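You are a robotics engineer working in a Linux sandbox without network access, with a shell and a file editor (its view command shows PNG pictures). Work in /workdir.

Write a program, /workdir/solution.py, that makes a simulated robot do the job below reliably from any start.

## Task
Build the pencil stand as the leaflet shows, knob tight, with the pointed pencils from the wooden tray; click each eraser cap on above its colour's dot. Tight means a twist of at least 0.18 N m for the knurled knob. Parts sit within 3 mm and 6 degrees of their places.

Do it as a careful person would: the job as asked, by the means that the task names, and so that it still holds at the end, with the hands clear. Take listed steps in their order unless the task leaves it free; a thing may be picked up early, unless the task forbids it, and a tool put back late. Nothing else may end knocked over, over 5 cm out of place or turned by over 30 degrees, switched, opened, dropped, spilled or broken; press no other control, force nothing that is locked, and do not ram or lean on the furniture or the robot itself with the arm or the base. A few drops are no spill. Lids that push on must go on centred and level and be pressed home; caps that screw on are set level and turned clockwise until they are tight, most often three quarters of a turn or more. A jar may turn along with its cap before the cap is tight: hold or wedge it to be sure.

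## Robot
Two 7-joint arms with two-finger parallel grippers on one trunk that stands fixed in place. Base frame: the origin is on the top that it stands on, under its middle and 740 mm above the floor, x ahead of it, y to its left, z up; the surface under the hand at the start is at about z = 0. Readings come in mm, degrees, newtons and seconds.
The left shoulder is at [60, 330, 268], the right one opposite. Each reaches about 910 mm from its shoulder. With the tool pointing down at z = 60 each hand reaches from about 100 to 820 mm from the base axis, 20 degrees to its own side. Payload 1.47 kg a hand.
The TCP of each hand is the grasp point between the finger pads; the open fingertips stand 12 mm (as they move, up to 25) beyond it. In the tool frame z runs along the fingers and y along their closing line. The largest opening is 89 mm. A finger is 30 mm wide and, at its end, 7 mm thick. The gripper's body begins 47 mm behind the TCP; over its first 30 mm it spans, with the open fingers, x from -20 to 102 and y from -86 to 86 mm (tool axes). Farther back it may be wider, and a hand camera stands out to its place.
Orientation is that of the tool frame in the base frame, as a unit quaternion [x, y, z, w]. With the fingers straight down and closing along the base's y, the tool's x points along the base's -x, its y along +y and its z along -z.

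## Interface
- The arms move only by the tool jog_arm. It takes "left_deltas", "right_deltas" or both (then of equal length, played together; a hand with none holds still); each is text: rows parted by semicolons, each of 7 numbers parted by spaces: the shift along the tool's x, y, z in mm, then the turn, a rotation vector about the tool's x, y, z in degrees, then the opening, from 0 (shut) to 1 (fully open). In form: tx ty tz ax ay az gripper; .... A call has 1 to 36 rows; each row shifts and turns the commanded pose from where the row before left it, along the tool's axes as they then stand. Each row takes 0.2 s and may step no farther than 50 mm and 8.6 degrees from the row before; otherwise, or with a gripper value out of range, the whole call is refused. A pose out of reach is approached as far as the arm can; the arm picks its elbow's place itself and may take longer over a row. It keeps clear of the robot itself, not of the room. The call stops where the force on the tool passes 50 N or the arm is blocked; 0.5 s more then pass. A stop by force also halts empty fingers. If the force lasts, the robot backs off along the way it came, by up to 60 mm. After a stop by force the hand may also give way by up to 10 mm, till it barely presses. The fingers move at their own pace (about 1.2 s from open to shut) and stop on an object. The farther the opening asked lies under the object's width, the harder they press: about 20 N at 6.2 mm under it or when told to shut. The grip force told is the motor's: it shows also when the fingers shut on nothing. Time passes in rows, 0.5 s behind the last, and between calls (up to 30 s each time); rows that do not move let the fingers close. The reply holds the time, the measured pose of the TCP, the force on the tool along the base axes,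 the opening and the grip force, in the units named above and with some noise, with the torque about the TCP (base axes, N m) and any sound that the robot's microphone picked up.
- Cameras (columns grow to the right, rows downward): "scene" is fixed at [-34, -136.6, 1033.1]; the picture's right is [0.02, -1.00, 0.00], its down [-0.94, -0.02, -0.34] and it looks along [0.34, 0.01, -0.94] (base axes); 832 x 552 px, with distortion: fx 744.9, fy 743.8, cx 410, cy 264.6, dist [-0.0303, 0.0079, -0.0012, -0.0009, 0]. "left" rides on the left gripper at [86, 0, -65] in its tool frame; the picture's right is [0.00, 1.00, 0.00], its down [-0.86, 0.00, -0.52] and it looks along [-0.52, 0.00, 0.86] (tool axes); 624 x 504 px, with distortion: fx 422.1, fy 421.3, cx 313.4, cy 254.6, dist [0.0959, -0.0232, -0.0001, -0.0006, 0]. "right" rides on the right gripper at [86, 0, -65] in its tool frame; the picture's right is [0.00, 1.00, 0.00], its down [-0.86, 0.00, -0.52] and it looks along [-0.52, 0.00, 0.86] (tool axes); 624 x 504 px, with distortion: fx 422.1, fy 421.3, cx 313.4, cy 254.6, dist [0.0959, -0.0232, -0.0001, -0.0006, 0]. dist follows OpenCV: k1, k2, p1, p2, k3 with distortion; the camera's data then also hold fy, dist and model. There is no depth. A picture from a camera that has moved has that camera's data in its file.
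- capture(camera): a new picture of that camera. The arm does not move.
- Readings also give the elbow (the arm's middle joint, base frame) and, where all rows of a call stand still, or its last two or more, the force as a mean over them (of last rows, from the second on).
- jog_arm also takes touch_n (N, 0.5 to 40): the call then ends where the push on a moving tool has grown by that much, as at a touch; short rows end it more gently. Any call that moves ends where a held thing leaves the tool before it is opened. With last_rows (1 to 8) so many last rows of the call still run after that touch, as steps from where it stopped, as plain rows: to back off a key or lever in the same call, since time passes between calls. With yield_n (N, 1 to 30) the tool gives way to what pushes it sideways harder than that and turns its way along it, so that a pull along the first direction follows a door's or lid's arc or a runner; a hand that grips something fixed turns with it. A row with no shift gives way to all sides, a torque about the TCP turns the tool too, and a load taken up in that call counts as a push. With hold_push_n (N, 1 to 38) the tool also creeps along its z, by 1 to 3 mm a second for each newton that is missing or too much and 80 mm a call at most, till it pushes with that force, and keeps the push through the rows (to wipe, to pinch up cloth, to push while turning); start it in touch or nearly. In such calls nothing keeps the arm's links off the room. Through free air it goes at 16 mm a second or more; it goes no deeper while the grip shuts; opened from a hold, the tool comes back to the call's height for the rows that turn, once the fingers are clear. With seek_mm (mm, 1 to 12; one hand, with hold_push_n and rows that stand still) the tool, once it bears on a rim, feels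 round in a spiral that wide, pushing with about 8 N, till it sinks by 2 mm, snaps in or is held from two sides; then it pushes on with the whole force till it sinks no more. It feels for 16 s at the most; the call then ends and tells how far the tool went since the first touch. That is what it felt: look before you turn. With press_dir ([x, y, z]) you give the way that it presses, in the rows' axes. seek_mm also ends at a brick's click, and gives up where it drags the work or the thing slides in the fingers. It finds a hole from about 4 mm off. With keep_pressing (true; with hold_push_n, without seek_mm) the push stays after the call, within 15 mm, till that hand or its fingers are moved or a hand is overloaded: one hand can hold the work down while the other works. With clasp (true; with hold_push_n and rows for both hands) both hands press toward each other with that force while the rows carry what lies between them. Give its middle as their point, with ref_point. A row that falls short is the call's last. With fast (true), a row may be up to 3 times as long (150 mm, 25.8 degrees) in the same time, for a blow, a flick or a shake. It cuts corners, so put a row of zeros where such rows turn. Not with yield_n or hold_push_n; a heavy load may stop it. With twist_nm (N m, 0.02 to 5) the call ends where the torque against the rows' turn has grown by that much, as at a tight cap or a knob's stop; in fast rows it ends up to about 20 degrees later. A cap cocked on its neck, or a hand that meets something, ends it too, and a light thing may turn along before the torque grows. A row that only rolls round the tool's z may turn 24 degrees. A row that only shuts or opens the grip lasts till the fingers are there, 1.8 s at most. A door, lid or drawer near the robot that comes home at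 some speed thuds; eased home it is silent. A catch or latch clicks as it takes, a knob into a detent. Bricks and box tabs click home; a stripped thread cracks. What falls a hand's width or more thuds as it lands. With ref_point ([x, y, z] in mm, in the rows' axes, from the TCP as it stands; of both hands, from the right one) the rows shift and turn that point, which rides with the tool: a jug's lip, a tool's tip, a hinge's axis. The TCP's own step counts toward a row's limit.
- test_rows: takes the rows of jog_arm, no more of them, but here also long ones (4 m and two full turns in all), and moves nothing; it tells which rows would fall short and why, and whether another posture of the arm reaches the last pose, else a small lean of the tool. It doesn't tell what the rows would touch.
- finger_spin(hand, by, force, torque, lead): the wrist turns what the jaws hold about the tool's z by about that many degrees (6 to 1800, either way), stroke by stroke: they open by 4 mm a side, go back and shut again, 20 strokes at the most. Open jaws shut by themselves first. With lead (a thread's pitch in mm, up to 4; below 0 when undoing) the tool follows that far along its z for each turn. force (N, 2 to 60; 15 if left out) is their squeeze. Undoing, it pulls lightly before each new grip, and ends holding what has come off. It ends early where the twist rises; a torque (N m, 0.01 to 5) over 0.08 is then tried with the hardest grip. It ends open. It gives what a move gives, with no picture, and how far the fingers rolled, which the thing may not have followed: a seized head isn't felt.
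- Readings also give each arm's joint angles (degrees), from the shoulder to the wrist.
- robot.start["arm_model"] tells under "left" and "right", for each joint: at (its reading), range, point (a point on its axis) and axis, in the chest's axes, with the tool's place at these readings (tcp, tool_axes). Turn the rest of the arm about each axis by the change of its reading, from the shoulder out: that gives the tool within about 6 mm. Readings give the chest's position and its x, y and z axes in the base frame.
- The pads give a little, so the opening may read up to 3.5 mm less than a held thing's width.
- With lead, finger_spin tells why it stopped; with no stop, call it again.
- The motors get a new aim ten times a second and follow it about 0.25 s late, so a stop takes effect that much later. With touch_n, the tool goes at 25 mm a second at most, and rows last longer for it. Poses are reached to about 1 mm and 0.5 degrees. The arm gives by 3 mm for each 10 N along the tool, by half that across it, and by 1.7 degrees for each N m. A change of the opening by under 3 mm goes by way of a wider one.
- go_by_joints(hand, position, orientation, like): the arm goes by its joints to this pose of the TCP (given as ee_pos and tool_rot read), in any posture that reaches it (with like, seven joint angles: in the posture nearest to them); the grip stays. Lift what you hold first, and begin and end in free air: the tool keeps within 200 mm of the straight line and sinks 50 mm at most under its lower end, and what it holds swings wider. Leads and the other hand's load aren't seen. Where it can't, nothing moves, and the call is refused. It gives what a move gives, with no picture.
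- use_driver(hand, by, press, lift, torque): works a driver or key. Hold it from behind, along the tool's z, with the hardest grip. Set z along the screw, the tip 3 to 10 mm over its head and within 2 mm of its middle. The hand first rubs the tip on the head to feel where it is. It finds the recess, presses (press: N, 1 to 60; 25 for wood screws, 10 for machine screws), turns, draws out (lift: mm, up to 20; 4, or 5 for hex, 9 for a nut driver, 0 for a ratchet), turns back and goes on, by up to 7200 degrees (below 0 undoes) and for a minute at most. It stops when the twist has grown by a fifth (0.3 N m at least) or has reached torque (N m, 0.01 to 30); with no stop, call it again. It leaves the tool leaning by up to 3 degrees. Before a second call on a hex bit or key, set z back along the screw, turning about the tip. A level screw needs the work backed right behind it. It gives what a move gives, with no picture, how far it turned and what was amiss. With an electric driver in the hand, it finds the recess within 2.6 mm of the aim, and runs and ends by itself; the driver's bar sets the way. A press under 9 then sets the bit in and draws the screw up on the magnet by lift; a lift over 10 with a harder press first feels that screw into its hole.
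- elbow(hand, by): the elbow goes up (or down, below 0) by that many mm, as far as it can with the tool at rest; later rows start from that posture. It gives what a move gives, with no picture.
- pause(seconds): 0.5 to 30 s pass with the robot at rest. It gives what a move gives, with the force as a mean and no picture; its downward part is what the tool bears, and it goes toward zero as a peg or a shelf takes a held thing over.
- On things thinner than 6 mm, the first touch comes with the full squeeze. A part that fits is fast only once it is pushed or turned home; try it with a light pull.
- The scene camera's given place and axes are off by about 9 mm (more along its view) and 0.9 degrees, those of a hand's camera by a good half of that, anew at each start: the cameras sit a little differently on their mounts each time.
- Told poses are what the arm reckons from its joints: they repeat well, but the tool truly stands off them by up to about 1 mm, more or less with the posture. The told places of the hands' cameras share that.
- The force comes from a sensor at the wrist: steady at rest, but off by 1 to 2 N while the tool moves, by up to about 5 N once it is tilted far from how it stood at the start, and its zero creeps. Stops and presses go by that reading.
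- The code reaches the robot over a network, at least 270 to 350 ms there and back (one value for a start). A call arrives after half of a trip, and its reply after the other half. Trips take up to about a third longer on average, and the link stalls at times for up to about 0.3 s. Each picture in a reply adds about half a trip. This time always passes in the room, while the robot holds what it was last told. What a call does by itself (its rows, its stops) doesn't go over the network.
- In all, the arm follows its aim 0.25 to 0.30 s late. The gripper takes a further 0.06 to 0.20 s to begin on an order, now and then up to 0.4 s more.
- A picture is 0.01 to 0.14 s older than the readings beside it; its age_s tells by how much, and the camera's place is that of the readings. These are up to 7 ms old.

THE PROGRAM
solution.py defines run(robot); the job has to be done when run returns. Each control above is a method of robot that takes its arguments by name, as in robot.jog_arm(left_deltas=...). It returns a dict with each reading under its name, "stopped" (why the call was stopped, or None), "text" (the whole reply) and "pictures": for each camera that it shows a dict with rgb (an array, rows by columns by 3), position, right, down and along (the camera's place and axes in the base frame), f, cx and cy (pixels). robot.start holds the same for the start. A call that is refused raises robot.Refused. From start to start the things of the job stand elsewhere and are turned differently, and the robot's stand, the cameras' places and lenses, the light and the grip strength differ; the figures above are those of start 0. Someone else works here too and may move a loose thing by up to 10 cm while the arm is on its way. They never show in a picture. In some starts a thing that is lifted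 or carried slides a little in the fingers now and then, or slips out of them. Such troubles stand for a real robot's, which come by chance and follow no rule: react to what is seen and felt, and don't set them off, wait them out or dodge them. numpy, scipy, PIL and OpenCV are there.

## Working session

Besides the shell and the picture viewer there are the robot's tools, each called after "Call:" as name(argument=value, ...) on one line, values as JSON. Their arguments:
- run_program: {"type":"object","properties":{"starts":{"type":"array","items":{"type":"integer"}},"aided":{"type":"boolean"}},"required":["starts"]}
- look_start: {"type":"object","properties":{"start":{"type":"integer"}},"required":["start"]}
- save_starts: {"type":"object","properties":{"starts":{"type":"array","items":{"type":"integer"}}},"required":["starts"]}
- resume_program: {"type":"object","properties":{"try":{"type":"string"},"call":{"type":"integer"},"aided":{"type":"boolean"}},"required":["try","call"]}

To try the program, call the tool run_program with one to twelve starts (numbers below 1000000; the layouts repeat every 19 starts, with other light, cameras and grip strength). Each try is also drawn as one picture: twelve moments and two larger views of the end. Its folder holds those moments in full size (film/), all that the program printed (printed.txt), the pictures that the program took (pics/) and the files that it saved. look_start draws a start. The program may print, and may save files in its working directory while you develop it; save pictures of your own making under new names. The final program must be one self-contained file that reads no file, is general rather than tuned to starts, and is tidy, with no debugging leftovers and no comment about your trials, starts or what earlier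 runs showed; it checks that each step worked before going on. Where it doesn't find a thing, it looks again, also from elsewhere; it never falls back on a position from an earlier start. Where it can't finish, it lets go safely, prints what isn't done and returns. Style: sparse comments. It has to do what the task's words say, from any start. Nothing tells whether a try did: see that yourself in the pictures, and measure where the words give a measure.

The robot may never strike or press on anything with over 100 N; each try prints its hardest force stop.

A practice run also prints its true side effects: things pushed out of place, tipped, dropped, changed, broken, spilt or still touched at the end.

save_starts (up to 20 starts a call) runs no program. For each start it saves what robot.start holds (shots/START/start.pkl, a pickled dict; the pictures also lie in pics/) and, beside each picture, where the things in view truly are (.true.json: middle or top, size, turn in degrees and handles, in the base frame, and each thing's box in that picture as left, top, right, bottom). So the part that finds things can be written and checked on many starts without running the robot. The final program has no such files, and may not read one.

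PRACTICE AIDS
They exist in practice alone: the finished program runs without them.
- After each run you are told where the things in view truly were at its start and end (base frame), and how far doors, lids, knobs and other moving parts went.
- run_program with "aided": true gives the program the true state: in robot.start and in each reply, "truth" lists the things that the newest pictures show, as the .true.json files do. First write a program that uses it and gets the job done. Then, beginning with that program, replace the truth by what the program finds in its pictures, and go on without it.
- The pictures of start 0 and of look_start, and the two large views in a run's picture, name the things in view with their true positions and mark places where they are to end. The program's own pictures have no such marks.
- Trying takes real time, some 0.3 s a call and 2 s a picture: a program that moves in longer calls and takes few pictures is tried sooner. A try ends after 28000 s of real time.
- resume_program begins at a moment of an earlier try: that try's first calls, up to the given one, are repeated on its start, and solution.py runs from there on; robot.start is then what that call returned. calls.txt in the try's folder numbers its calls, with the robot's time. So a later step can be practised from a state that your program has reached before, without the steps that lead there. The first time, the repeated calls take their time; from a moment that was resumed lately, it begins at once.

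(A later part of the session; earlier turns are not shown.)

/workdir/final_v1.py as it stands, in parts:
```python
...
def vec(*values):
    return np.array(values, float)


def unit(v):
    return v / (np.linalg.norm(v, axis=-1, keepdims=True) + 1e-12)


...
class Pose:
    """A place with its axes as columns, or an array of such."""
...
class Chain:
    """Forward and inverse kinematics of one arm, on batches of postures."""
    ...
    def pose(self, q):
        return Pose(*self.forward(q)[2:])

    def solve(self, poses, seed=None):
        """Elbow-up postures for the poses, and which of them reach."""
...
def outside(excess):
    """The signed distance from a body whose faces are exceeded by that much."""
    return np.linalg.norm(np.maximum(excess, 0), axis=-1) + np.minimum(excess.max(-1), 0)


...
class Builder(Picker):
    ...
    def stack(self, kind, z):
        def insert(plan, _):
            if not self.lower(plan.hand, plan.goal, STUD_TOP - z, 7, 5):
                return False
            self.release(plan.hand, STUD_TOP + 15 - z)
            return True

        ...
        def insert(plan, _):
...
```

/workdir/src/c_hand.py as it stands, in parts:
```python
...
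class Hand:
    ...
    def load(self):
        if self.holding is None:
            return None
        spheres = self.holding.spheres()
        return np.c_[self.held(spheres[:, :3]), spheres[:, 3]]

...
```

```bash
cd /workdir && python3 - <<'E'
import glob,json,os,re
d='runs/028_start106'
calls=[l.split() for l in open(d+'/calls.txt')]
caps=[int(c[0]) for c in calls if c[3]=='capture']
ps=sorted(glob.glob(d+'/pics/*.json'),key=lambda f:int(os.path.basename(f).split('_')[0]))
print(len(caps),len(ps))
for p in ps:
    j=json.load(open(p))
    n=int(os.path.basename(p).split('_')[0])
    if 55<n<85 or True:
        pos=j.get('position')
        if 50<ps.index(p)<85: print(os.path.basename(p),[round(v) for v in pos],[round(v,2) for v in j['along']])
E
```

```text
165 168
270_right.json [336, -18, 286] [0.0, 0.24, -0.97]
274_right.json [533, 7, 117] [-0.9, 0.17, -0.4]
281_right.json [533, 9, 117] [-0.9, 0.16, -0.41]
285_right.json [291, 236, 403] [-0.35, 0.2, -0.91]
292_right.json [291, 236, 350] [-0.35, 0.2, -0.91]
297_right.json [332, 75, 286] [0.0, -0.24, -0.97]
301_right.json [530, -24, 117] [-0.9, 0.17, -0.4]
307_right.json [530, -24, 117] [-0.9, 0.17, -0.41]
311_right.json [329, 213, 403] [-0.35, 0.2, -0.91]
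322_right.json [328, 214, 351] [-0.35, 0.2, -0.92]
331_left.json [285, -103, 287] [0.12, 0.21, -0.97]
336_left.json [400, -64, 221] [-0.24, 0.04, -0.97]
342_left.json [400, -63, 221] [-0.24, 0.04, -0.97]
345_left.json [323, 137, 285] [-0.69, 0.69, -0.24]
372_left.json [287, -104, 288] [0.12, 0.21, -0.97]
376_left.json [400, -66, 221] [-0.23, 0.04, -0.97]
382_left.json [399, -65, 220] [-0.23, 0.04, -0.97]
387_left.json [323, 137, 285] [-0.69, 0.68, -0.24]
414_left.json [287, -104, 287] [0.12, 0.21, -0.97]
418_left.json [400, -65, 221] [-0.23, 0.04, -0.97]
424_left.json [399, -65, 221] [-0.23, 0.04, -0.97]
428_left.json [322, 136, 284] [-0.69, 0.69, -0.24]
454_left.json [286, -104, 287] [0.12, 0.21, -0.97]
458_left.json [398, -65, 221] [-0.23, 0.04, -0.97]
465_left.json [399, -65, 220] [-0.23, 0.04, -0.97]
468_left.json [322, 137, 286] [-0.68, 0.69, -0.25]
494_left.json [285, -104, 287] [0.13, 0.21, -0.97]
498_left.json [398, -66, 221] [-0.23, 0.05, -0.97]
504_left.json [398, -65, 221] [-0.23, 0.05, -0.97]
507_left.json [322, 136, 285] [-0.68, 0.69, -0.24]
533_left.json [285, -104, 288] [0.12, 0.21, -0.97]
537_left.json [398, -65, 221] [-0.23, 0.04, -0.97]
543_left.json [399, -65, 222] [-0.23, 0.05, -0.97]
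546_left.json [322, 137, 286] [-0.69, 0.68, -0.24]
```

```bash
cd /workdir && sed -n 340,372p runs/028_start106/calls.txt | tr '\n' ';'; python3 - <<'E'
import cv2,numpy as np
d='/workdir/runs/028_start106/pics/'
a=[cv2.imread(d+n+'.png') for n in ('342_left','345_left')]
cv2.imwrite('/workdir/tmp/a.png',np.hstack(a))
E
cat runs/028_start106/pics/345_left.json
```

```text
340 778.5 s capture;341 780.1 s go_by_joints;342 784.5 s go_by_joints;343 785.9 s pause;344 786.3 s capture;345 787.5 s jog_arm;346 788.8 s jog_arm;347 790.7 s jog_arm;348 791.8 s jog_arm;349 792.9 s jog_arm;350 794.8 s jog_arm;351 795.8 s jog_arm;352 797.1 s jog_arm;353 798.9 s jog_arm;354 800.0 s jog_arm;355 801.2 s jog_arm;356 803.1 s jog_arm;357 804.2 s jog_arm;358 805.3 s jog_arm;359 807.2 s jog_arm;360 808.3 s jog_arm;361 809.3 s jog_arm;362 810.6 s go_by_joints;363 815.1 s go_by_joints;364 820.0 s jog_arm;365 821.7 s jog_arm;366 823.2 s jog_arm;367 825.9 s jog_arm;368 829.2 s go_by_joints;369 830.6 s pause;370 831.0 s capture;371 834.1 s jog_arm;372 836.6 s go_by_joints;{"position": [323.0, 136.6, 284.6], "right": [-0.7078, -0.7064, 0.0017], "down": [-0.168, 0.1706, 0.9709], "along": [-0.6861, 0.6869, -0.2394], "f": 422.1, "cx": 313.4, "cy": 254.6, "fy": 421.3, "dist": [0.0959, -0.0232, -0.0001, -0.0006, 0], "model": "radial", "age_s": 0.043}
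```

View /workdir/tmp/a.png

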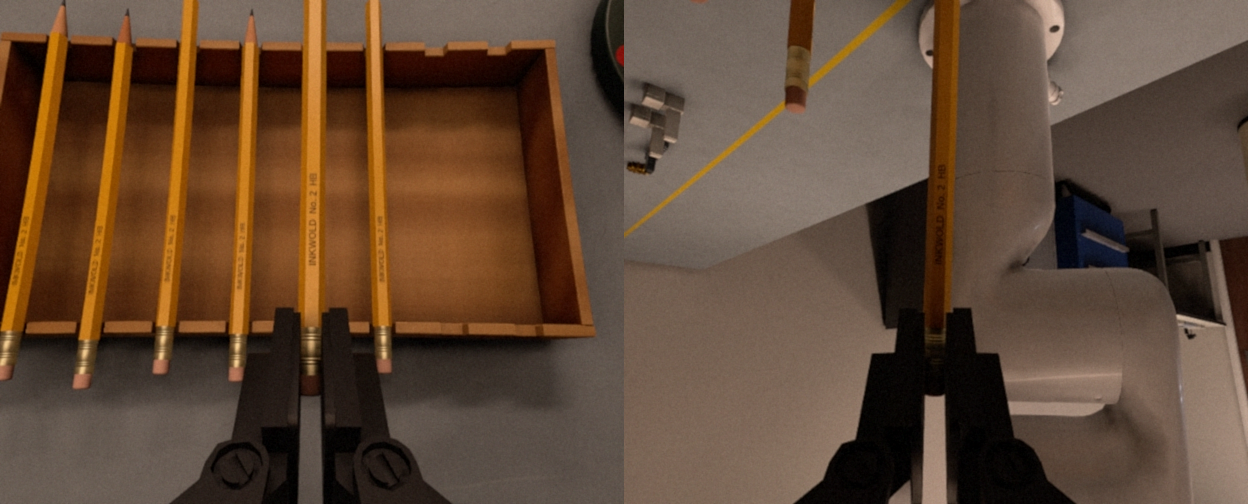

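```bash
cd /workdir && cat dev/rec.py | head -80; cat dev/full.py
```

```text
import pickle, traceback, time, os
COUNT=[0]; TAG=['']; LOG=open('log.txt','w'); CALLS=[0]; LAST={}
np.set_printoptions(precision=2,suppress=True,linewidth=200,legacy='1.25')
def log(*a): print(*a,file=LOG,flush=True)
def _caller():
    return [f.name for f in traceback.extract_stack()[:-2] if f.filename.endswith('solution.py') and f.name not in ('run','_look','call','jog','reach','_run') and f.name[0]!='<']
def _look(h):
    h.read(h.robot.pause(seconds=0.5))
    r=h.robot.capture(camera=h.side)
    COUNT[0]+=1
    tag=TAG[0] or (_caller() or ['x'])[-1]
    held=getattr(h,'held',None)
    pickle.dump(dict(pic=r['pictures'][h.side],side=h.side,tcp=h.now.p,tool=h.now.axes,gap=h.gap,q=h.q,mount=h.mount,truth=r.get('truth'),call=CALLS[0],new=1,held=held and (held.p,held.axes)),open('v_%03d_%s.pkl'%(COUNT[0],tag),'wb'))
    log('   view',COUNT[0],tag,'call',CALLS[0]); LAST['truth']=r.get('truth')
    v=View(r['pictures'][h.side],h); v.number=COUNT[0]
    return v
Hand.look=_look
class Done(BaseException): pass
class Logged:
    def __init__(s,r,replay=None,upto=10**9):
        s._r=r; s.tape=None; s.upto=upto; s.out=open('rec.pkl','wb')
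        s.Refused=r.Refused if r else type('Refused',(Exception,),{})
        if replay: s.tape=open(replay+'/rec.pkl','rb'); s.start=pickle.load(s.tape)
        else: s.start=r.start
        pickle.dump(s.start,s.out)
    def __getattr__(s,name):
        def call(**k):
            side=k.get('hand') or k.get('camera') or ('left' if 'left_deltas' in k else 'right' if 'right_deltas' in k else LAST.get('side','left')); LAST['side']=side
            short={a:(np.round(v,1).tolist() if isinstance(v,list) else v if not a.endswith('deltas') else '%dx[%s]'%(v.count(';')+1,' '.join('%g'%round(float(x),2) for x in v.split(';')[0].split()))) for a,v in k.items() if a not in('hand','orientation')}
            if s.tape and CALLS[0]<s.upto:
                try: n,r=pickle.load(s.tape)
                except EOFError: raise Done()
                if n!=name: log('REPLAY MISMATCH',CALLS[0],n,name); print('REPLAY MISMATCH',CALLS[0],n,name); raise Done()
            elif s._r is None: raise Done()
            else:
                try: r=getattr(s._r,name)(**k)
                except s.Refused as e: r=str(e)
            pickle.dump((name,r),s.out); s.out.flush()
            if isinstance(r,str): log('REFUSED',name,side,short,r); raise s.Refused(r)
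            CALLS[0]+=1
            if name not in ('capture','test_rows','pause'):
                extra=(r.get('stopped') or '').replace('the force on the tool changed by as much as was asked','TOUCH').split('; the commanded pose')[0]
                for l in r['text'].split('\n'):
                    if not l.startswith(('time_s','left_','right_','chest','stopped')) and 'joints allow' not in l: extra+=' | '+l
                log(CALLS[0],'%.0fs'%r['time_s'],'/'.join(_caller()[-2:]),side[0],*([short['position'],np.round(short.get('like',[])).astype(int).tolist()] if name=='go_by_joints' else [(name if name!='jog_arm' else '')+str(short).replace("'",'').replace('left_deltas: ','').replace('right_deltas: ','')]),'->',np.round(r[side+'_ee_pos'],1).tolist(),'F',r[side+'_wrist_force'],'Tz',r[side+'_wrist_torque'][2],'gap',r[side+'_finger_gap'],extra)
            return r
        return call
def note(*a): log('  #',*[round(float(v),2) if isinstance(v,(float,np.floating)) else v for v in a])
class _P(pickle.Pickler):
    def persistent_id(s,o):
        if isinstance(o,Logged): return ('robot',)
        if isinstance(o,Kind): return ('kind',o.name)
        if isinstance(o,type) and globals().get(o.__name__) is o: return ('class',o.__name__)
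def checkpoint(job,name):
    job.calls=CALLS[0]
    with open('cp_%s.pkl'%name,'wb') as f: _P(f).dump(job)
    log('CHECKPOINT',name,CALLS[0])
def restore(robot,path):
    class U(pickle.Unpickler):
        def persistent_load(s,i):
            return robot if i[0]=='robot' else globals()[i[1]] if i[0]=='class' else [k for k in PARTS+[PENCIL] if k.name==i[1]][0]
    job=U(open(path,'rb')).load()
    for h in job.hands: h.__dict__.setdefault('trail',[])
    if not hasattr(job,'traces'): job.traces={k:p.p for k,p in job.places.items()}; job.spots=grid(np.arange(0, 771, 35), np.arange(-805, 850, 35), 13).T; job.seen=np.zeros(len(job.spots)); job.room.put_box('wall', Pose((job.base.p[0] + 668, 0, 0)), vec(200, 2000, 2000))
    CALLS[0]=getattr(job,'calls',280); return job
def truth(tag,kind,pose,hand=None):
    word={'knob':'knob','sign':'sign','pencil':'pointed'}.get(kind.name,'cap' if kind in CAPS else kind.name)
    c=[t for t in LAST.get('truth') or [] if word in t['name']]
    if c:
        m=kind.middle(pose); t=min(c,key=lambda t:np.linalg.norm(t['centre']-m)); d=t['centre']-m
        log('   TRUE',tag,kind.name,t['centre'],'yaw',t['yaw'],'tilt',t['tilt'],'err',np.round(d,1),*(['tool',np.round(d@hand.now.axes,1),'SLIP' if np.linalg.norm(d)>2 else ''] if hand else []))

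_attempt=Builder.attempt
def attempt(job,step,*a):
    def logged(*a):
        try: step(*a)
        except Exception: traceback.print_exc(file=LOG); raise
    return _attempt(job,logged,*a)
Builder.attempt=attempt
def run(robot):
    robot=Logged(robot); t0=time.time(); undone=[]
    try:
        job=restore(robot,RESUME) if RESUME else Builder(robot)
        for n,(name,step,*args) in enumerate(job.steps()):
            if n<getattr(job,'done',0): continue
            log('STEP',n,name,'real %.0f cpu %.0f'%(time.time()-t0,time.process_time()))
            if not any(job.attempt(step,*args) for _ in range(2)):
                undone.append(name)
                if step!=job.click_cap: break
            job.done=n+1; checkpoint(job,str(n+1))
            if n+1==STOP: break
        job.withdraw()
        log('FINISHED real %.0f cpu %.0f'%(time.time()-t0,time.process_time()),'UNDONE %s'%undone if undone else ''); print('undone',undone)
    except Exception:
        traceback.print_exc(file=LOG); print("FAILED", traceback.format_exc().splitlines()[-1])
```

```bash
cd /workdir && cat > solution.py <<'E'
import numpy as np, pickle
from scipy.spatial.transform import Rotation as R
np.set_printoptions(precision=2,suppress=True,linewidth=200)
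def show(r,tag):
    p=np.array(r['left_ee_pos']); A=R.from_quat(r['left_tool_rot']).as_matrix()
    print(tag,'tcp',p,'x',A[:,0],'z',A[:,2],'F',r['left_wrist_force'],'T',r['left_wrist_torque'],'gap',r['left_finger_gap'],r.get('stopped'))
    for t in r.get('truth') or []:
        if 'pencil' in t['name'] or 'guide' in t['name']:
            if np.linalg.norm(np.array(t['centre'][:2])-p[:2])<120: print('   ',{k:v for k,v in t.items() if k not in('box',)})
    return p,A
def run(robot):
    r=robot.capture(camera='left'); p,A=show(r,'hover')
    r=robot.capture(camera='scene'); show(r,'scene')
    def row(v): return ' '.join('%.3f'%x for x in A.T@np.array(v))+' 0 0 0 0'
    r=robot.jog_arm(left_deltas=row((0,0,-18))); show(r,'down')
    r=robot.jog_arm(left_deltas=';'.join([row((0,0,-3))]*20),touch_n=2.5); show(r,'touch')
    r=robot.capture(camera='left'); show(r,'after')
    r=robot.capture(camera='scene'); show(r,'scene')
E
```

```text
(no output)
```

Call:
resume_program(try="028_start106", call=344, aided=true)

```text
start 106: the program crashed; ended at 787 s after 1 calls; force stops 0; side effects: ps pencil2 is still touched; picture: runs/030_start106/film.png
truly, at the start (base frame, mm): socket disc middle [217.0, 369.0, 14.0], turned -9.0 degrees; brass spacer middle [466.0, 614.0, 13.0], turned 3.0 degrees; guide disc middle [62.0, 539.0, 13.0], turned -82.0 degrees; top collar middle [595.0, 447.0, 10.0], turned 132.0 degrees; pointed pencil middle [335.0, 46.0, 35.0], turned 170.0 degrees; pointed pencil middle [331.0, 14.0, 35.0], turned -10.0 degrees; pointed pencil middle [319.0, -49.0, 35.0], turned 170.0 degrees; pointed pencil middle [312.0, -80.0, 35.0], turned 170.0 degrees; pointed pencil middle [303.0, -143.0, 34.0], turned -10.0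 degrees; pointed pencil middle [293.0, -174.0, 35.0], turned 170.0 degrees; knurled knob middle [551.0, 533.0, 13.0], turned 98.0 degrees; small sign middle [408.0, 172.0, 20.0], turned 170.0 degrees; eraser cap middle [490.0, 414.0, 13.0], turned 79.0 degrees; eraser cap middle [466.0, 547.0, 13.0], turned -173.0 degrees; eraser cap middle [307.0, 452.0, 13.0], turned 56.0 degrees; eraser cap middle [309.0, 501.0, 13.0], turned -34.0 degrees
truly, at the end (base frame, mm): socket disc middle [270.0, 205.0, 28.0], turned -90.0 degrees; guide disc middle [270.0, 205.0, 81.0], turned 150.0 degrees; top collar middle [270.0, 205.0, 104.0], turned -2.0 degrees; pointed pencil middle [270.0, 251.0, 113.0], turned 150.0 degrees; pointed pencil middle [307.0, 228.0, 113.0], turned 150.0 degrees; pointed pencil middle [239.0, 217.0, 202.0], turned 135.0 degrees; pointed pencil middle [312.0, -80.0, 35.0], turned 140.0 degrees; pointed pencil middle [303.0, -143.0, 34.0], turned -10.0 degrees; pointed pencil middle [293.0, -174.0, 35.0], turned 134.0 degrees; knurled knob middle [270.0, 205.0, 126.0], turned 13.0 degrees; small sign middle [270.0, 205.0, 150.0], turned 90.0 degrees; eraser cap middle [490.0, 414.0, 13.0], turned 79.0 degrees; eraser cap middle [466.0, 547.0, 13.0], turned -173.0 degrees; eraser cap middle [307.0, 452.0, 13.0], turned 56.0 degrees; eraser cap middle [309.0, 501.0, 13.0], turned -34.0 degrees; eraser cap middle [384.0, 271.0, 13.0], turned 99.0 degrees
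Traceback (most recent call last):
  File "solution.py", line 12, in run
    r=robot.capture(camera='left'); p,A=show(r,'hover')
                                        ~~~~^^^^^^^^^^^
  File "solution.py", line 5, in show
    p=np.array(r['left_ee_pos']); A=R.from_quat(r['left_tool_rot']).as_matrix()
               ~^^^^^^^^^^^^^^^
KeyError: 'left_ee_pos'
```

```bash
cd /workdir && cat > solution.py <<'E'
import numpy as np, pickle
from scipy.spatial.transform import Rotation as R
np.set_printoptions(precision=2,suppress=True,linewidth=200)
def run(robot):
    def show(tag,r=None):
        r=r or robot.pause(seconds=0.5)
        p=np.array(r['left_ee_pos']); A=R.from_quat(r['left_tool_rot']).as_matrix()
        print(tag,'tcp',p,'x',A[:,0],'z',A[:,2],'F',r['left_wrist_force'],'T',r['left_wrist_torque'],'gap',r['left_finger_gap'],r.get('stopped'))
        for t in robot.capture(camera='left').get('truth') or []:
            if 'pencil' in t['name'] and t['centre'][2]>50: print('   ',{k:v for k,v in t.items() if k not in('box',)})
        return p,A
    p,A=show('hover')
    def row(v): return ' '.join('%.3f'%x for x in A.T@np.array(v))+' 0 0 0 0'
    r=robot.jog_arm(left_deltas=row((0,0,-18)))
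    r=robot.jog_arm(left_deltas=';'.join([row((0,0,-3))]*20),touch_n=2.5); show('touch',r)
    robot.capture(camera='scene')
E
```

```text
(no output)
```

Call:
resume_program(try="028_start106", call=344, aided=true)

```text
start 106: the program ran to its end; ended at 793 s after 6 calls; force stops 0; side effects: ps pencil2 is still touched; picture: runs/031_start106/film.png
truly, at the start (base frame, mm): socket disc middle [217.0, 369.0, 14.0], turned -9.0 degrees; brass spacer middle [466.0, 614.0, 13.0], turned 3.0 degrees; guide disc middle [62.0, 539.0, 13.0], turned -82.0 degrees; top collar middle [595.0, 447.0, 10.0], turned 132.0 degrees; pointed pencil middle [335.0, 46.0, 35.0], turned 170.0 degrees; pointed pencil middle [331.0, 14.0, 35.0], turned -10.0 degrees; pointed pencil middle [319.0, -49.0, 35.0], turned 170.0 degrees; pointed pencil middle [312.0, -80.0, 35.0], turned 170.0 degrees; pointed pencil middle [303.0, -143.0, 34.0], turned -10.0 degrees; pointed pencil middle [293.0, -174.0, 35.0], turned 170.0 degrees; knurled knob middle [551.0, 533.0, 13.0], turned 98.0 degrees; small sign middle [408.0, 172.0, 20.0], turned 170.0 degrees; eraser cap middle [490.0, 414.0, 13.0], turned 79.0 degrees; eraser cap middle [466.0, 547.0, 13.0], turned -173.0 degrees; eraser cap middle [307.0, 452.0, 13.0], turned 56.0 degrees; eraser cap middle [309.0, 501.0, 13.0], turned -34.0 degrees
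truly, at the end (base frame, mm): socket disc middle [270.0, 205.0, 28.0], turned -90.0 degrees; guide disc middle [270.0, 205.0, 81.0], turned 150.0 degrees; top collar middle [270.0, 205.0, 104.0], turned -2.0 degrees; pointed pencil middle [270.0, 251.0, 113.0], turned 150.0 degrees; pointed pencil middle [307.0, 228.0, 113.0], turned 150.0 degrees; pointed pencil middle [239.0, 218.0, 174.0], turned 135.0 degrees; pointed pencil middle [312.0, -80.0, 35.0], turned 140.0 degrees; pointed pencil middle [303.0, -143.0, 34.0], turned -10.0 degrees; pointed pencil middle [293.0, -174.0, 35.0], turned 134.0 degrees; knurled knob middle [270.0, 205.0, 126.0], turned 13.0 degrees; small sign middle [270.0, 205.0, 150.0], turned 90.0 degrees; eraser cap middle [490.0, 414.0, 13.0], turned 79.0 degrees; eraser cap middle [466.0, 547.0, 13.0], turned -173.0 degrees; eraser cap middle [307.0, 452.0, 13.0], turned 56.0 degrees; eraser cap middle [309.0, 501.0, 13.0], turned -34.0 degrees; eraser cap middle [384.0, 271.0, 13.0], turned 99.0 degrees
hover tcp [246.4 212.4 299.7] x [ 0.5  -0.5  -0.71] z [-0.5   0.5  -0.71] F [-0.4, -0.4, -1.7] T [0.17, 0.07, -0.07] gap 6.8 None
    {'name': 'pointed pencil', 'centre': [270.0, 251.0, 113.0], 'size': [7.0, 8.0, 190.0], 'yaw': 150.0, 'tilt': 1, 'foot_top_z': [18.0, 208.0]}
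    {'name': 'pointed pencil', 'centre': [307.0, 228.0, 113.0], 'size': [7.0, 8.0, 190.0], 'yaw': 150.0, 'tilt': 1, 'foot_top_z': [18.0, 208.0]}
    {'name': 'pointed pencil', 'centre': [239.0, 217.0, 202.0], 'size': [7.0, 8.0, 190.0], 'yaw': 135.0, 'tilt': 8, 'foot_top_z': [108.0, 297.0]}
touch tcp [246.3 212.6 271.3] x [ 0.5  -0.5  -0.71] z [-0.5   0.5  -0.71] F [-0.5, -0.3, -0.6] T [0.14, 0.08, -0.07] gap 6.8 stopped in row 6 (left hand): the force on the tool changed by as much as was asked; the commanded pose now lies on the row's line, as far along as the tool got
    {'name': 'pointed pencil', 'centre': [270.0, 251.0, 113.0], 'size': [7.0, 8.0, 190.0], 'yaw': 150.0, 'tilt': 1, 'foot_top_z': [18.0, 208.0]}
    {'name': 'pointed pencil', 'centre': [307.0, 228.0, 113.0], 'size': [7.0, 8.0, 190.0], 'yaw': 150.0, 'tilt': 1, 'foot_top_z': [18.0, 208.0]}
    {'name': 'pointed pencil', 'centre': [239.0, 218.0, 174.0], 'size': [7.0, 8.0, 190.0], 'yaw': 135.0, 'tilt': 8, 'foot_top_z': [79.0, 269.0]}
```

```bash
cd /workdir && cat > solution.py <<'E'
import numpy as np, pickle
from scipy.spatial.transform import Rotation as R
np.set_printoptions(precision=2,suppress=True,linewidth=200)
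def run(robot):
    r=robot.pause(seconds=0.5)
    p=np.array(r['left_ee_pos']); A=R.from_quat(r['left_tool_rot']).as_matrix()
    print('tcp',p,'x',A[:,0],'z',A[:,2],'F',r['left_wrist_force'],'T',r['left_wrist_torque'],'gap',r['left_finger_gap'],r['left_joint angles'])
    for t in robot.capture(camera='left').get('truth') or []:
        if 'pencil' in t['name'] and t['centre'][2]>50: print('   ',{k:v for k,v in t.items() if k not in('box',)}, (np.array(t['centre'])-p)@A)
    robot.capture(camera='scene')
E
sed -n 328,345p runs/028_start106/calls.txt | tr '\n' ';'
```

```text
328 761.0 s go_by_joints;329 762.3 s pause;330 762.7 s capture;331 765.7 s jog_arm;332 768.2 s go_by_joints;333 769.6 s pause;334 770.0 s capture;335 771.5 s jog_arm;336 773.5 s jog_arm;337 775.4 s jog_arm;338 776.8 s jog_arm;339 778.2 s pause;340 778.5 s capture;341 780.1 s go_by_joints;342 784.5 s go_by_joints;343 785.9 s pause;344 786.3 s capture;345 787.5 s jog_arm;
```

Call:
resume_program(try="028_start106", call=340, aided=true)

```text
start 106: the program ran to its end; ended at 781 s after 3 calls; force stops 0; side effects: ps pencil2 is still touched; picture: runs/032_start106/film.png
truly, at the start (base frame, mm): socket disc middle [217.0, 369.0, 14.0], turned -9.0 degrees; brass spacer middle [466.0, 614.0, 13.0], turned 3.0 degrees; guide disc middle [62.0, 539.0, 13.0], turned -82.0 degrees; top collar middle [595.0, 447.0, 10.0], turned 132.0 degrees; pointed pencil middle [335.0, 46.0, 35.0], turned 170.0 degrees; pointed pencil middle [331.0, 14.0, 35.0], turned -10.0 degrees; pointed pencil middle [319.0, -49.0, 35.0], turned 170.0 degrees; pointed pencil middle [312.0, -80.0, 35.0], turned 170.0 degrees; pointed pencil middle [303.0, -143.0, 34.0], turned -10.0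 degrees; pointed pencil middle [293.0, -174.0, 35.0], turned 170.0 degrees; knurled knob middle [551.0, 533.0, 13.0], turned 98.0 degrees; small sign middle [408.0, 172.0, 20.0], turned 170.0 degrees; eraser cap middle [490.0, 414.0, 13.0], turned 79.0 degrees; eraser cap middle [466.0, 547.0, 13.0], turned -173.0 degrees; eraser cap middle [307.0, 452.0, 13.0], turned 56.0 degrees; eraser cap middle [309.0, 501.0, 13.0], turned -34.0 degrees
truly, at the end (base frame, mm): socket disc middle [270.0, 205.0, 28.0], turned -90.0 degrees; guide disc middle [270.0, 205.0, 81.0], turned 150.0 degrees; top collar middle [270.0, 205.0, 104.0], turned -2.0 degrees; pointed pencil middle [270.0, 251.0, 113.0], turned 150.0 degrees; pointed pencil middle [307.0, 228.0, 113.0], turned 150.0 degrees; pointed pencil middle [318.0, -50.0, 92.0], turned -51.0 degrees; pointed pencil middle [312.0, -80.0, 35.0], turned 140.0 degrees; pointed pencil middle [303.0, -143.0, 34.0], turned -10.0 degrees; pointed pencil middle [293.0, -174.0, 35.0], turned 134.0 degrees; knurled knob middle [270.0, 205.0, 126.0], turned 13.0 degrees; small sign middle [270.0, 205.0, 150.0], turned 90.0 degrees; eraser cap middle [490.0, 414.0, 13.0], turned 79.0 degrees; eraser cap middle [466.0, 547.0, 13.0], turned -173.0 degrees; eraser cap middle [307.0, 452.0, 13.0], turned 56.0 degrees; eraser cap middle [309.0, 501.0, 13.0], turned -34.0 degrees; eraser cap middle [384.0, 271.0, 13.0], turned 99.0 degrees
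tcp [414.1 -68.  113. ] x [-0.7   0.13  0.71] z [-0.69  0.13 -0.71] F [-0.1, -0.7, -1.8] T [0.09, 0.16, -0.07] gap 6.8 [36.7, 56.2, 3.5, 55.3, 18.3, 108.3, -151.3]
    {'name': 'pointed pencil', 'centre': [270.0, 251.0, 113.0], 'size': [7.0, 8.0, 190.0], 'yaw': 150.0, 'tilt': 1, 'foot_top_z': [18.0, 208.0]} [141.51 287.73 140.39]
    {'name': 'pointed pencil', 'centre': [307.0, 228.0, 113.0], 'size': [7.0, 8.0, 190.0], 'yaw': 150.0, 'tilt': 1, 'foot_top_z': [18.0, 208.0]} [112.76 271.79 111.8 ]
    {'name': 'pointed pencil', 'centre': [318.0, -50.0, 92.0], 'size': [7.0, 8.0, 190.0], 'yaw': -54.0, 'tilt': 90, 'foot_top_z': [89.0, 96.0]} [54.46  0.38 83.87]
```

Call:
resume_program(try="028_start106", call=341, aided=true)

```text
start 106: the program ran to its end; ended at 783 s after 3 calls; force stops 0; side effects: ps pencil2 is still touched; picture: runs/033_start106/film.png
truly, at the start (base frame, mm): socket disc middle [217.0, 369.0, 14.0], turned -9.0 degrees; brass spacer middle [466.0, 614.0, 13.0], turned 3.0 degrees; guide disc middle [62.0, 539.0, 13.0], turned -82.0 degrees; top collar middle [595.0, 447.0, 10.0], turned 132.0 degrees; pointed pencil middle [335.0, 46.0, 35.0], turned 170.0 degrees; pointed pencil middle [331.0, 14.0, 35.0], turned -10.0 degrees; pointed pencil middle [319.0, -49.0, 35.0], turned 170.0 degrees; pointed pencil middle [312.0, -80.0, 35.0], turned 170.0 degrees; pointed pencil middle [303.0, -143.0, 34.0], turned -10.0 degrees; pointed pencil middle [293.0, -174.0, 35.0], turned 170.0 degrees; knurled knob middle [551.0, 533.0, 13.0], turned 98.0 degrees; small sign middle [408.0, 172.0, 20.0], turned 170.0 degrees; eraser cap middle [490.0, 414.0, 13.0], turned 79.0 degrees; eraser cap middle [466.0, 547.0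, 13.0], turned -173.0 degrees; eraser cap middle [307.0, 452.0, 13.0], turned 56.0 degrees; eraser cap middle [309.0, 501.0, 13.0], turned -34.0 degrees
truly, at the end (base frame, mm): socket disc middle [270.0, 205.0, 28.0], turned -90.0 degrees; guide disc middle [270.0, 205.0, 81.0], turned 150.0 degrees; top collar middle [270.0, 205.0, 104.0], turned -2.0 degrees; pointed pencil middle [270.0, 251.0, 113.0], turned 150.0 degrees; pointed pencil middle [307.0, 228.0, 113.0], turned 150.0 degrees; pointed pencil middle [299.0, -46.0, 156.0], turned -49.0 degrees; pointed pencil middle [312.0, -80.0, 35.0], turned 140.0 degrees; pointed pencil middle [303.0, -143.0, 34.0], turned -10.0 degrees; pointed pencil middle [293.0, -174.0, 35.0], turned 134.0 degrees; knurled knob middle [270.0, 205.0, 126.0], turned 13.0 degrees; small sign middle [270.0, 205.0, 150.0], turned 90.0 degrees; eraser cap middle [490.0, 414.0, 13.0], turned 79.0 degrees; eraser cap middle [466.0, 547.0, 13.0], turned -173.0 degrees; eraser cap middle [307.0, 452.0, 13.0], turned 56.0 degrees; eraser cap middle [143.0, 215.0, 13.0], turned 131.0 degrees; eraser cap middle [309.0, 501.0, 13.0], turned -34.0 degrees
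tcp [395.1 -64.7 176.5] x [-0.7   0.13  0.71] z [-0.69  0.13 -0.71] F [-0.1, -0.5, -1.8] T [0.08, 0.15, -0.06] gap 6.8 [36.4, 47.9, 4.9, 59.6, 18.9, 111.7, -148.7]
    {'name': 'pointed pencil', 'centre': [270.0, 251.0, 113.0], 'size': [7.0, 8.0, 190.0], 'yaw': 150.0, 'tilt': 1, 'foot_top_z': [18.0, 208.0]} [ 83.04 288.   171.78]
    {'name': 'pointed pencil', 'centre': [307.0, 228.0, 113.0], 'size': [7.0, 8.0, 190.0], 'yaw': 150.0, 'tilt': 1, 'foot_top_z': [18.0, 208.0]} [ 54.29 272.06 143.19]
    {'name': 'pointed pencil', 'centre': [299.0, -46.0, 156.0], 'size': [7.0, 8.0, 190.0], 'yaw': -53.0, 'tilt': 90, 'foot_top_z': [152.0, 159.0]} [54.91  1.07 83.6 ]
```

```bash
cd /workdir && cp final_v1.py solution.py && cat src/e_parts.py | sed -n 1,110p; ls shots | tr '\n' ' '
```

```text
# ---------------------------------------------------------------- the kit

BASE_TOP, STUD_TOP, DOT_CIRCLE, HOLE_CIRCLE = 14.1, 124.0, 65.7, 44.2
SIXTHS = np.arange(6) * 60.0
DOTS = Shape(lines=[ring(7.65, BASE_TOP, DOT_CIRCLE * towards(a)) for a in SIXTHS])


def hexagon(across, z):
    return ring(across / np.sqrt(3), z, count=6, first=30)


def disc(plate, top, hole):
    holes = [ring(hole, plate, HOLE_CIRCLE * towards(a)) for a in SIXTHS]
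    return Shape([lathe((56.2, 0), (56.2, plate)), lathe((17, plate), (17, top))], [*holes, hexagon(21.1, top)])


def tube(top):
    return Shape([lathe((15.3, 0), (15.3, top))], [ring(12.8, top)])


class Kind:
    """A kind of part, whose frame stands under its middle.

    It looks the same after a turn by period (0 if round), is gripped where it is width wide, between the heights
    of band, and can lie tilted and rolled as falls lists.
    """

    def __init__(self, name, shape, tone, period, width, band, falls=(), leans=(0, -20, 20)):
        self.name, self.shape, self.tone = name, shape, tone
        self.period, self.width, self.band, self.falls, self.leans = period, width, band, falls, leans
        self.radius, self.height = np.hypot(*shape.vertices[:, :2].T).max(), shape.vertices[:, 2].max()

    def middle(self, pose):
        return pose(UP * self.height / 2)

    def spheres(self):
        if self.radius > 50:
            return np.c_[ring(45, 7, count=16), np.full(16, 11)]
        count = int(np.ceil(self.height / 2 / self.radius))
        return np.array([(0, 0, (k + 0.5) * self.height / count, 1.25 * self.radius) for k in range(count)])

    def rest(self, axes):
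        """The pose in which it touches the table with its middle over the origin."""
        return Pose(at_height(-axes[:, 2] * self.height / 2, -(self.shape.vertices @ axes[2]).min()), axes)

    def rests(self, fallen):
        step = 15 if self.radius < 17 else 5
        if not fallen:
            return [Pose.upright(np.zeros(3), yaw) for yaw in range(0, self.period or 1, step)]
        return [self.rest(turned(UP * way) @ turned(vec(0, tilt, 0)) @ turned(UP * roll))
                for tilt, roll in self.falls for way in range(0, 360, step)]


KNOB_SHAPE = Shape([lathe((15.6, 0), (15.6, 15.8)), lathe((3, 16), (3, 25))], [ring(2.6, 25), ring(14.8, 16)])
SIGN_SHAPE = Shape([lathe((9, 0), (9, 12.5)), block(18.8, 2.2, 13.3, 38.8)], [block(18.8, 2.2, 38.8, 38.8)[:4]])
CAP_SHAPE = Shape([np.vstack([lathe((6, 0), (6.3, 13.7)), ring(1, 0) * vec(6.4, 1.2, 0) + 26 * UP])])
SOCKET = Kind("socket disc", disc(13.7, 28, 8), "walnut", 60, 34, (16, 28), leans=(-35,))
SPACER = Kind("brass spacer", tube(26), "brass", 0, 30.6, (15, 26), [(90, 0)], (0, -25))
GUIDE = Kind("guide disc", disc(11.8, 26, 4.75), "beech", 60, 34, (14, 26))
COLLAR = Kind("top collar", tube(20), "black", 0, 30.6, (4, 20), [(90, 0)])
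KNOB = Kind("knob", KNOB_SHAPE, "brass", 0, 31.5, (3, 16), [(90, 0), (144.5, 0)])
SIGN = Kind("sign", SIGN_SHAPE, "white", 180, 4.4, (17, 39), [(104.5, 90)])
CAPS = [Kind(f"{colour} cap", CAP_SHAPE, colour, 180, 12.5, (2.5, 14), [(90, 0), (90, 55), (90, 90), (90, 125), (109, 90)])
        for colour in COLOURS]
PENCIL = Kind("pencil", Shape([lathe((0.3, 0), (3.85, 23), (3.85, 168), (3.4, 190))]), "yellow", 0, 7.4, (174, 190))
ERASER = Shape([lathe((3.1, -6), (3.1, 0))], [ring(3, 0)])
PARTS = [SOCKET, SPACER, GUIDE, COLLAR, KNOB, SIGN, *CAPS]
TRAY_TOP, TRAY_HALF, BOARD_HALF = 35.0, vec(75, 139.5, 17.5), vec(112, 18, 5)
TRAY = Shape([block(*TRAY_HALF[:2], 0, 35)], [block(*TRAY_HALF[:2] - 5, 35, 35)[:4]])
BOARD = Shape([block(*BOARD_HALF[:2], 0, 10)])


@lru_cache(None)
def patches(view):
    """For each kind, where its colour fills a patch of about its size."""
    (places, pixels), found = view.level(13.0, 2.0), {}
    for kind in PARTS:
        fill, radius = view.from_above(kind.tone, pixels), 10 if kind is SIGN else kind.radius
        sides = [int(side / 4) * 2 + 1 for side in (1.5 * radius, 2 * radius + 18, 2 * radius + 38)]
        inner, near, far = [cv2.boxFilter(fill, -1, (side, side), normalize=False) for side in sides]
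        contrast = cv2.GaussianBlur(inner / sides[0] ** 2 - (far - near) / (sides[2] ** 2 - sides[1] ** 2), (0, 0), radius / 6)
        peaks = (contrast > 0.25) & (contrast == cv2.dilate(contrast, np.ones((sides[1],) * 2)))
        found[kind] = places[peaks].astype(float)
    return found


def colouring(views, kind, pose):
    """How well the kind's colour fills its outline and ends there, from 0 to 1."""
    rates = []
    for view in views:
        inner, outer = [view.at(view.mask(kind.tone), kind.shape.cover(view, pose, inset)) for inset in (1.5, -3)]
        if len(inner) and len(outer):
            rates.append(min(inner.mean() / 0.5, 1) * (1 - 0.7 * outer.mean()))
    return np.mean(rates) if rates else 0.0


def match(views, kind, p, radius, levels, fallen):
    """The score and the pose of the part near p, standing or fallen on one of the levels."""
    poses = [Pose(at_height(p, z)) * rest for z in levels for rest in kind.rests(fallen)]
    for score, pose in search(views, kind.shape, poses, radius)[:1] if poses and views else ():
        faint = kind in (SIGN, COLLAR)
        return score * colouring(views, kind, pose) * (0.9 if fallen else 1) * (1.2 if faint else 1), pose
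    return 0.0, None


def best_views(views, kind, p, most=3):
    outline = p + np.vstack([ring(min(kind.radius, 40), 0, count=6), vec(0, 0, kind.height - p[2])])
    return sorted((view for view in views if view.shows(outline).all()), key=lambda view: -view.scale(p))[:most]
0 1 10 11 12 13 14 15 16 17 18 2 3 4 5 6 7 8 9 
```

```bash
cd /workdir && cat > tmp/sw.py <<'E'
import pickle,numpy as np,sys
sys.path.insert(0,'/workdir')
from final_v1 import *
np.set_printoptions(precision=1,suppress=True,linewidth=200)
st=pickle.load(open('/workdir/shots/11/start.pkl','rb'))
ch=Chain(st,'left')
q0=np.array([36.4, 47.9, 4.9, 59.6, 18.9, 111.7, -148.7])
print(ch.pose(q0).p)
x=unit(vec(0.5,-0.5,-0.71)); z=unit(vec(-0.5,0.5,-0.71)); A=np.c_[x,np.cross(z,x),z]
q1,ok=ch.solve(Pose(vec(246.4,212.4,299.7),A)); print(q1,ok)
mid=vec(54.9,0.5,83.6); ax=unit(vec(1,0,1))
for t in np.linspace(0,1,26):
    q=q0+(q1[0]-q0)*t; P=ch.pose(q)[0]
    tip=P(mid+95*ax); top=P(mid-95*ax)
    pts=np.linspace(tip,top,96)
    d=lambda c,r,zt: outside(np.stack([np.hypot(*(pts[:,:2]-c).T)-r,pts[:,2]-zt],-1)).min()-3.8
    print('%.2f'%t,P.p,tip,'post',round(d(vec(270,205),16,130)),'sign',round(d(vec(270,205),19,170)),'disc',round(d(vec(270,205),56,80)),'p1',round(d(vec(270,251),4,208)),'p2',round(d(vec(307,228),4,208)))
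E
python3 tmp/sw.py
```

```text
[[395.3 -64.5 176.9]]
[[ 38.3 -12.2   0.  121.2  -5.2 115.8  -7. ]] [ True]
0.00 [395.3 -64.5 176.9] [205.7 -29.1 156.4] post 224 sign 219 disc 197 p1 279 p2 263
0.04 [391.7 -55.8 185.2] [200.6 -30.5 162.8] post 225 sign 219 disc 200 p1 280 p2 262
0.08 [387.8 -46.8 193.5] [196.1 -31.6 167.9] post 224 sign 218 disc 201 p1 279 p2 258
0.12 [383.7 -37.5 201.5] [192.1 -32.3 171.5] post 222 sign 214 disc 201 p1 275 p2 252
0.16 [379.4 -28.  209.3] [188.7 -32.4 173.8] post 218 sign 210 disc 199 p1 270 p2 245
0.20 [374.8 -18.2 216.9] [185.9 -31.8 174.9] post 213 sign 203 disc 197 p1 263 p2 236
0.24 [370.   -8.1 224.3] [183.8 -30.4 174.7] post 207 sign 196 disc 193 p1 254 p2 225
0.28 [365.1   2.3 231.4] [182.4 -28.  173.5] post 201 sign 187 disc 189 p1 244 p2 214
0.32 [359.9  12.8 238.3] [181.7 -24.5 171.3] post 193 sign 179 disc 185 p1 233 p2 202
0.36 [354.5  23.6 244.8] [181.6 -19.9 168.2] post 186 sign 169 disc 180 p1 222 p2 189
0.40 [348.9  34.6 251.1] [182.3 -14.1 164.4] post 178 sign 160 disc 175 p1 210 p2 178
0.44 [343.1  45.8 257. ] [183.6  -7.  160. ] post 170 sign 150 disc 169 p1 198 p2 166
0.48 [337.1  57.1 262.6] [185.4   1.5 155.1] post 162 sign 141 disc 162 p1 186 p2 155
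0.52 [330.9  68.6 267.9] [187.9  11.3 150. ] post 154 sign 131 disc 154 p1 174 p2 144
0.56 [324.6  80.2 272.8] [190.8  22.6 144.6] post 145 sign 122 disc 144 p1 163 p2 135
0.60 [318.   92.  277.3] [194.2  35.2 139.2] post 135 sign 112 disc 133 p1 152 p2 126
0.64 [311.4 103.8 281.5] [197.9  49.2 133.9] post 124 sign 101 disc 121 p1 141 p2 118
0.68 [304.6 115.8 285.2] [201.9  64.5 128.8] post 113 sign 90 disc 106 p1 130 p2 110
0.72 [297.6 127.8 288.5] [206.1  81.1 124. ] post 100 sign 78 disc 90 p1 118 p2 102
0.76 [290.6 139.9 291.5] [210.3  99.  119.7] post 86 sign 66 disc 73 p1 107 p2 95
0.80 [283.4 152.  293.9] [214.5 118.  115.8] post 71 sign 53 disc 55 p1 95 p2 87
0.84 [276.1 164.1 296. ] [218.6 138.  112.6] post 55 sign 39 disc 39 p1 83 p2 80
0.88 [268.8 176.2 297.6] [222.4 159.  110. ] post 40 sign 27 disc 28 p1 70 p2 74
0.92 [261.4 188.3 298.8] [226.  180.8 108.2] post 27 sign 17 disc 24 p1 58 p2 69
0.96 [253.9 200.4 299.5] [229.1 203.3 107.1] post 20 sign 15 disc 23 p1 46 p2 66
1.00 [246.4 212.4 299.7] [231.7 226.4 106.8] post 24 sign 21 disc 23 p1 38 p2 68
```

```bash
cd /workdir && cat > tmp/probe_head.py <<'E'
import numpy as np, pickle
from scipy.spatial.transform import Rotation as R
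np.set_printoptions(precision=1,suppress=True,linewidth=200)
def show(robot,tag):
    r=robot.pause(seconds=0.5)
    p=np.array(r['left_ee_pos']); A=R.from_quat(r['left_tool_rot']).as_matrix()
    out=[(np.array(t['centre'])-p)@A for t in robot.capture(camera='left').get('truth') or [] if 'pencil' in t['name'] and np.linalg.norm(np.array(t['centre'])-p)<115]
    print(tag,r['time_s'],'tcp',p,'gap',r['left_finger_gap'],r['left_joint angles'],'mid in tool',out[-1:])
x=np.array([0.5,-0.5,-0.7071]); z=np.array([-0.5,0.5,-0.7071]); A1=np.c_[x,np.cross(z,x),z]
def go(robot,p,A,like):
    r=robot.go_by_joints(hand='left',position=list(map(float,p)),orientation=R.from_matrix(A).as_quat().tolist(),like=list(map(float,like)))
    print('  ',r['time_s'],r['stopped'],[l for l in r['text'].split('\n') if not l.startswith(('time','left_','right_','chest'))])
E
cp tmp/probe_head.py solution.py; cat >> solution.py <<'E'
def run(robot):
    show(robot,'start')
    go(robot,(246.4,212.4,399.7),A1,[38.3,-12.2,0,121.2,-5.2,115.8,-7])
    show(robot,'high')
    go(robot,(246.4,212.4,299.7),A1,[38.3,-12.2,0,121.2,-5.2,115.8,-7])
    show(robot,'hover')
E
```

```text
(no output)
```

Call:
resume_program(try="028_start106", call=341, aided=true)

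```text
start 106: the program ran to its end; ended at 792 s after 8 calls; force stops 0; side effects: ps pencil2 is still touched; picture: runs/034_start106/film.png
truly, at the start (base frame, mm): socket disc middle [217.0, 369.0, 14.0], turned -9.0 degrees; brass spacer middle [466.0, 614.0, 13.0], turned 3.0 degrees; guide disc middle [62.0, 539.0, 13.0], turned -82.0 degrees; top collar middle [595.0, 447.0, 10.0], turned 132.0 degrees; pointed pencil middle [335.0, 46.0, 35.0], turned 170.0 degrees; pointed pencil middle [331.0, 14.0, 35.0], turned -10.0 degrees; pointed pencil middle [319.0, -49.0, 35.0], turned 170.0 degrees; pointed pencil middle [312.0, -80.0, 35.0], turned 170.0 degrees; pointed pencil middle [303.0, -143.0, 34.0], turned -10.0 degrees; pointed pencil middle [293.0, -174.0, 35.0], turned 170.0 degrees; knurled knob middle [551.0, 533.0, 13.0], turned 98.0 degrees; small sign middle [408.0, 172.0, 20.0], turned 170.0 degrees; eraser cap middle [490.0, 414.0, 13.0], turned 79.0 degrees; eraser cap middle [466.0, 547.0, 13.0], turned -173.0 degrees; eraser cap middle [307.0, 452.0, 13.0], turned 56.0 degrees; eraser cap middle [309.0, 501.0, 13.0], turned -34.0 degrees
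truly, at the end (base frame, mm): socket disc middle [270.0, 205.0, 28.0], turned -90.0 degrees; guide disc middle [270.0, 205.0, 81.0], turned 150.0 degrees; top collar middle [270.0, 205.0, 104.0], turned -2.0 degrees; pointed pencil middle [270.0, 251.0, 113.0], turned 150.0 degrees; pointed pencil middle [307.0, 228.0, 113.0], turned 150.0 degrees; pointed pencil middle [232.0, 227.0, 202.0], turned 135.0 degrees; pointed pencil middle [312.0, -80.0, 35.0], turned 140.0 degrees; pointed pencil middle [303.0, -143.0, 34.0], turned -10.0 degrees; pointed pencil middle [293.0, -174.0, 35.0], turned 134.0 degrees; knurled knob middle [270.0, 205.0, 126.0], turned 13.0 degrees; small sign middle [270.0, 205.0, 150.0], turned 90.0 degrees; eraser cap middle [490.0, 414.0, 13.0], turned 79.0 degrees; eraser cap middle [466.0, 547.0, 13.0], turned -173.0 degrees; eraser cap middle [307.0, 452.0, 13.0], turned 56.0 degrees; eraser cap middle [309.0, 501.0, 13.0], turned -34.0 degrees; eraser cap middle [384.0, 271.0, 13.0], turned 99.0 degrees
start 781.5 tcp [395.1 -64.7 176.5] gap 6.8 [36.4, 47.9, 4.9, 59.6, 18.9, 111.7, -148.7] mid in tool [array([54.9,  1.1, 83.6])]
   786.3 None []
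high 787.7 tcp [246.4 212.6 399.7] gap 6.8 [28.7, -11.7, 8.7, 104.2, -5.7, 131.9, -10.5] mid in tool [array([54.3,  0.8, 83.9])]
   789.7 None []
hover 791.0 tcp [246.9 212.1 300.2] gap 6.8 [36.4, -12.1, 1.8, 121.0, -5.2, 115.8, -7.3] mid in tool [array([54.7,  0.1, 84.2])]
```

```bash
cd /workdir && cat >> tmp/sw.py <<'E'
out=[]
for t in (0.3,0.5,0.7,0.8,0.88,0.94,1.0):
    q=q0+(q1[0]-q0)*t; P=ch.pose(q)[0]; out.append((t,P.p.round(2).tolist(),P.axes.round(5).tolist(),q.round(1).tolist()))
open('/workdir/tmp/stages.py','w').write('STAGES=%r\n'%out)
E
python3 tmp/sw.py >/dev/null; cat tmp/probe_head.py tmp/stages.py > solution.py; cat >> solution.py <<'E'
def run(robot):
    for t,p,A,q in STAGES:
        go(robot,p,np.array(A),q); show(robot,t)
        if t>0.6: robot.capture(camera='scene')
E
```

```text
(no output)
```

Call:
resume_program(try="028_start106", call=341, aided=true)

```text
start 106: the program ran to its end; ended at 807 s after 26 calls; force stops 0; side effects: ps pencil2 is still touched; picture: runs/035_start106/film.png
truly, at the start (base frame, mm): socket disc middle [217.0, 369.0, 14.0], turned -9.0 degrees; brass spacer middle [466.0, 614.0, 13.0], turned 3.0 degrees; guide disc middle [62.0, 539.0, 13.0], turned -82.0 degrees; top collar middle [595.0, 447.0, 10.0], turned 132.0 degrees; pointed pencil middle [335.0, 46.0, 35.0], turned 170.0 degrees; pointed pencil middle [331.0, 14.0, 35.0], turned -10.0 degrees; pointed pencil middle [319.0, -49.0, 35.0], turned 170.0 degrees; pointed pencil middle [312.0, -80.0, 35.0], turned 170.0 degrees; pointed pencil middle [303.0, -143.0, 34.0], turned -10.0 degrees; pointed pencil middle [293.0, -174.0, 35.0], turned 170.0 degrees; knurled knob middle [551.0, 533.0, 13.0], turned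 98.0 degrees; small sign middle [408.0, 172.0, 20.0], turned 170.0 degrees; eraser cap middle [490.0, 414.0, 13.0], turned 79.0 degrees; eraser cap middle [466.0, 547.0, 13.0], turned -173.0 degrees; eraser cap middle [307.0, 452.0, 13.0], turned 56.0 degrees; eraser cap middle [309.0, 501.0, 13.0], turned -34.0 degrees
truly, at the end (base frame, mm): socket disc middle [270.0, 205.0, 28.0], turned -90.0 degrees; guide disc middle [270.0, 205.0, 81.0], turned 150.0 degrees; top collar middle [270.0, 205.0, 104.0], turned -2.0 degrees; pointed pencil middle [270.0, 251.0, 113.0], turned 150.0 degrees; pointed pencil middle [307.0, 228.0, 113.0], turned 150.0 degrees; pointed pencil middle [232.0, 227.0, 202.0], turned 135.0 degrees; pointed pencil middle [312.0, -80.0, 35.0], turned 140.0 degrees; pointed pencil middle [303.0, -143.0, 34.0], turned -10.0 degrees; pointed pencil middle [293.0, -174.0, 35.0], turned 134.0 degrees; knurled knob middle [270.0, 205.0, 126.0], turned 13.0 degrees; small sign middle [270.0, 205.0, 150.0], turned 90.0 degrees; eraser cap middle [490.0, 414.0, 13.0], turned 79.0 degrees; eraser cap middle [466.0, 547.0, 13.0], turned -173.0 degrees; eraser cap middle [307.0, 452.0, 13.0], turned 56.0 degrees; eraser cap middle [309.0, 501.0, 13.0], turned -34.0 degrees; eraser cap middle [384.0, 271.0, 13.0], turned 99.0 degrees
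   782.0 None []
0.3 783.4 tcp [362.3   7.4 234.6] gap 6.8 [39.5, 29.6, 0.1, 78.3, 12.6, 112.8, -107.2] mid in tool [array([53.7,  0.4, 83.8])]
   785.6 None []
0.5 787.0 tcp [334.2  63.2 265.7] gap 6.8 [36.2, 17.9, 3.8, 90.3, 6.5, 113.8, -77.6] mid in tool [array([53.8, -0. , 84. ])]
   789.1 None []
0.7 790.5 tcp [301.2 121.9 286.6] gap 6.8 [38.1, 5.9, 1.1, 102.6, 2.0, 114.6, -49.7] mid in tool [array([54.2,  0.5, 84.3])]
   793.0 None []
0.8 794.4 tcp [283.1 151.7 294.1] gap 6.8 [38.2, -0.3, 0.8, 109.0, -0.4, 114.9, -35.2] mid in tool [array([54.6, -0.5, 84.2])]
   796.8 None []
0.88 798.3 tcp [269.  176.4 297.2] gap 6.8 [37.7, -4.9, 1.0, 113.8, -2.4, 115.3, -24.2] mid in tool [array([54.6,  0.1, 83.2])]
   800.5 None []
0.94 801.9 tcp [257.8 194.3 299.4] gap 6.8 [37.0, -8.4, 1.4, 117.3, -3.7, 115.7, -15.8] mid in tool [array([54.6,  0.7, 84.1])]
   804.2 None []
1.0 805.6 tcp [246.5 212.4 300. ] gap 6.8 [36.2, -12.3, 2.1, 121.2, -5.2, 115.7, -7.5] mid in tool [array([54.7,  0. , 83.9])]
```

```bash
cd /workdir && cat tmp/probe_head.py tmp/stages.py > solution.py; cat >> solution.py <<'E'
def run(robot):
    s=robot.pause(seconds=0.5); p0=s['left_ee_pos']; A0=R.from_quat(s['left_tool_rot']).as_matrix(); q0=s['left_joint angles']
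    for h in (70,45,25,12,0):
        go(robot,(246.4,212.4,299.7+h),A1,[38.3,-12.2,0,121.2,-5.2,115.8,-7]); show(robot,h)
        if h:
            go(robot,(246.4,212.4,399.7),A1,[38.3,-12.2,0,121.2,-5.2,115.8,-7])
            go(robot,p0,A0,q0); show(robot,'back')
E
```

```text
(no output)
```

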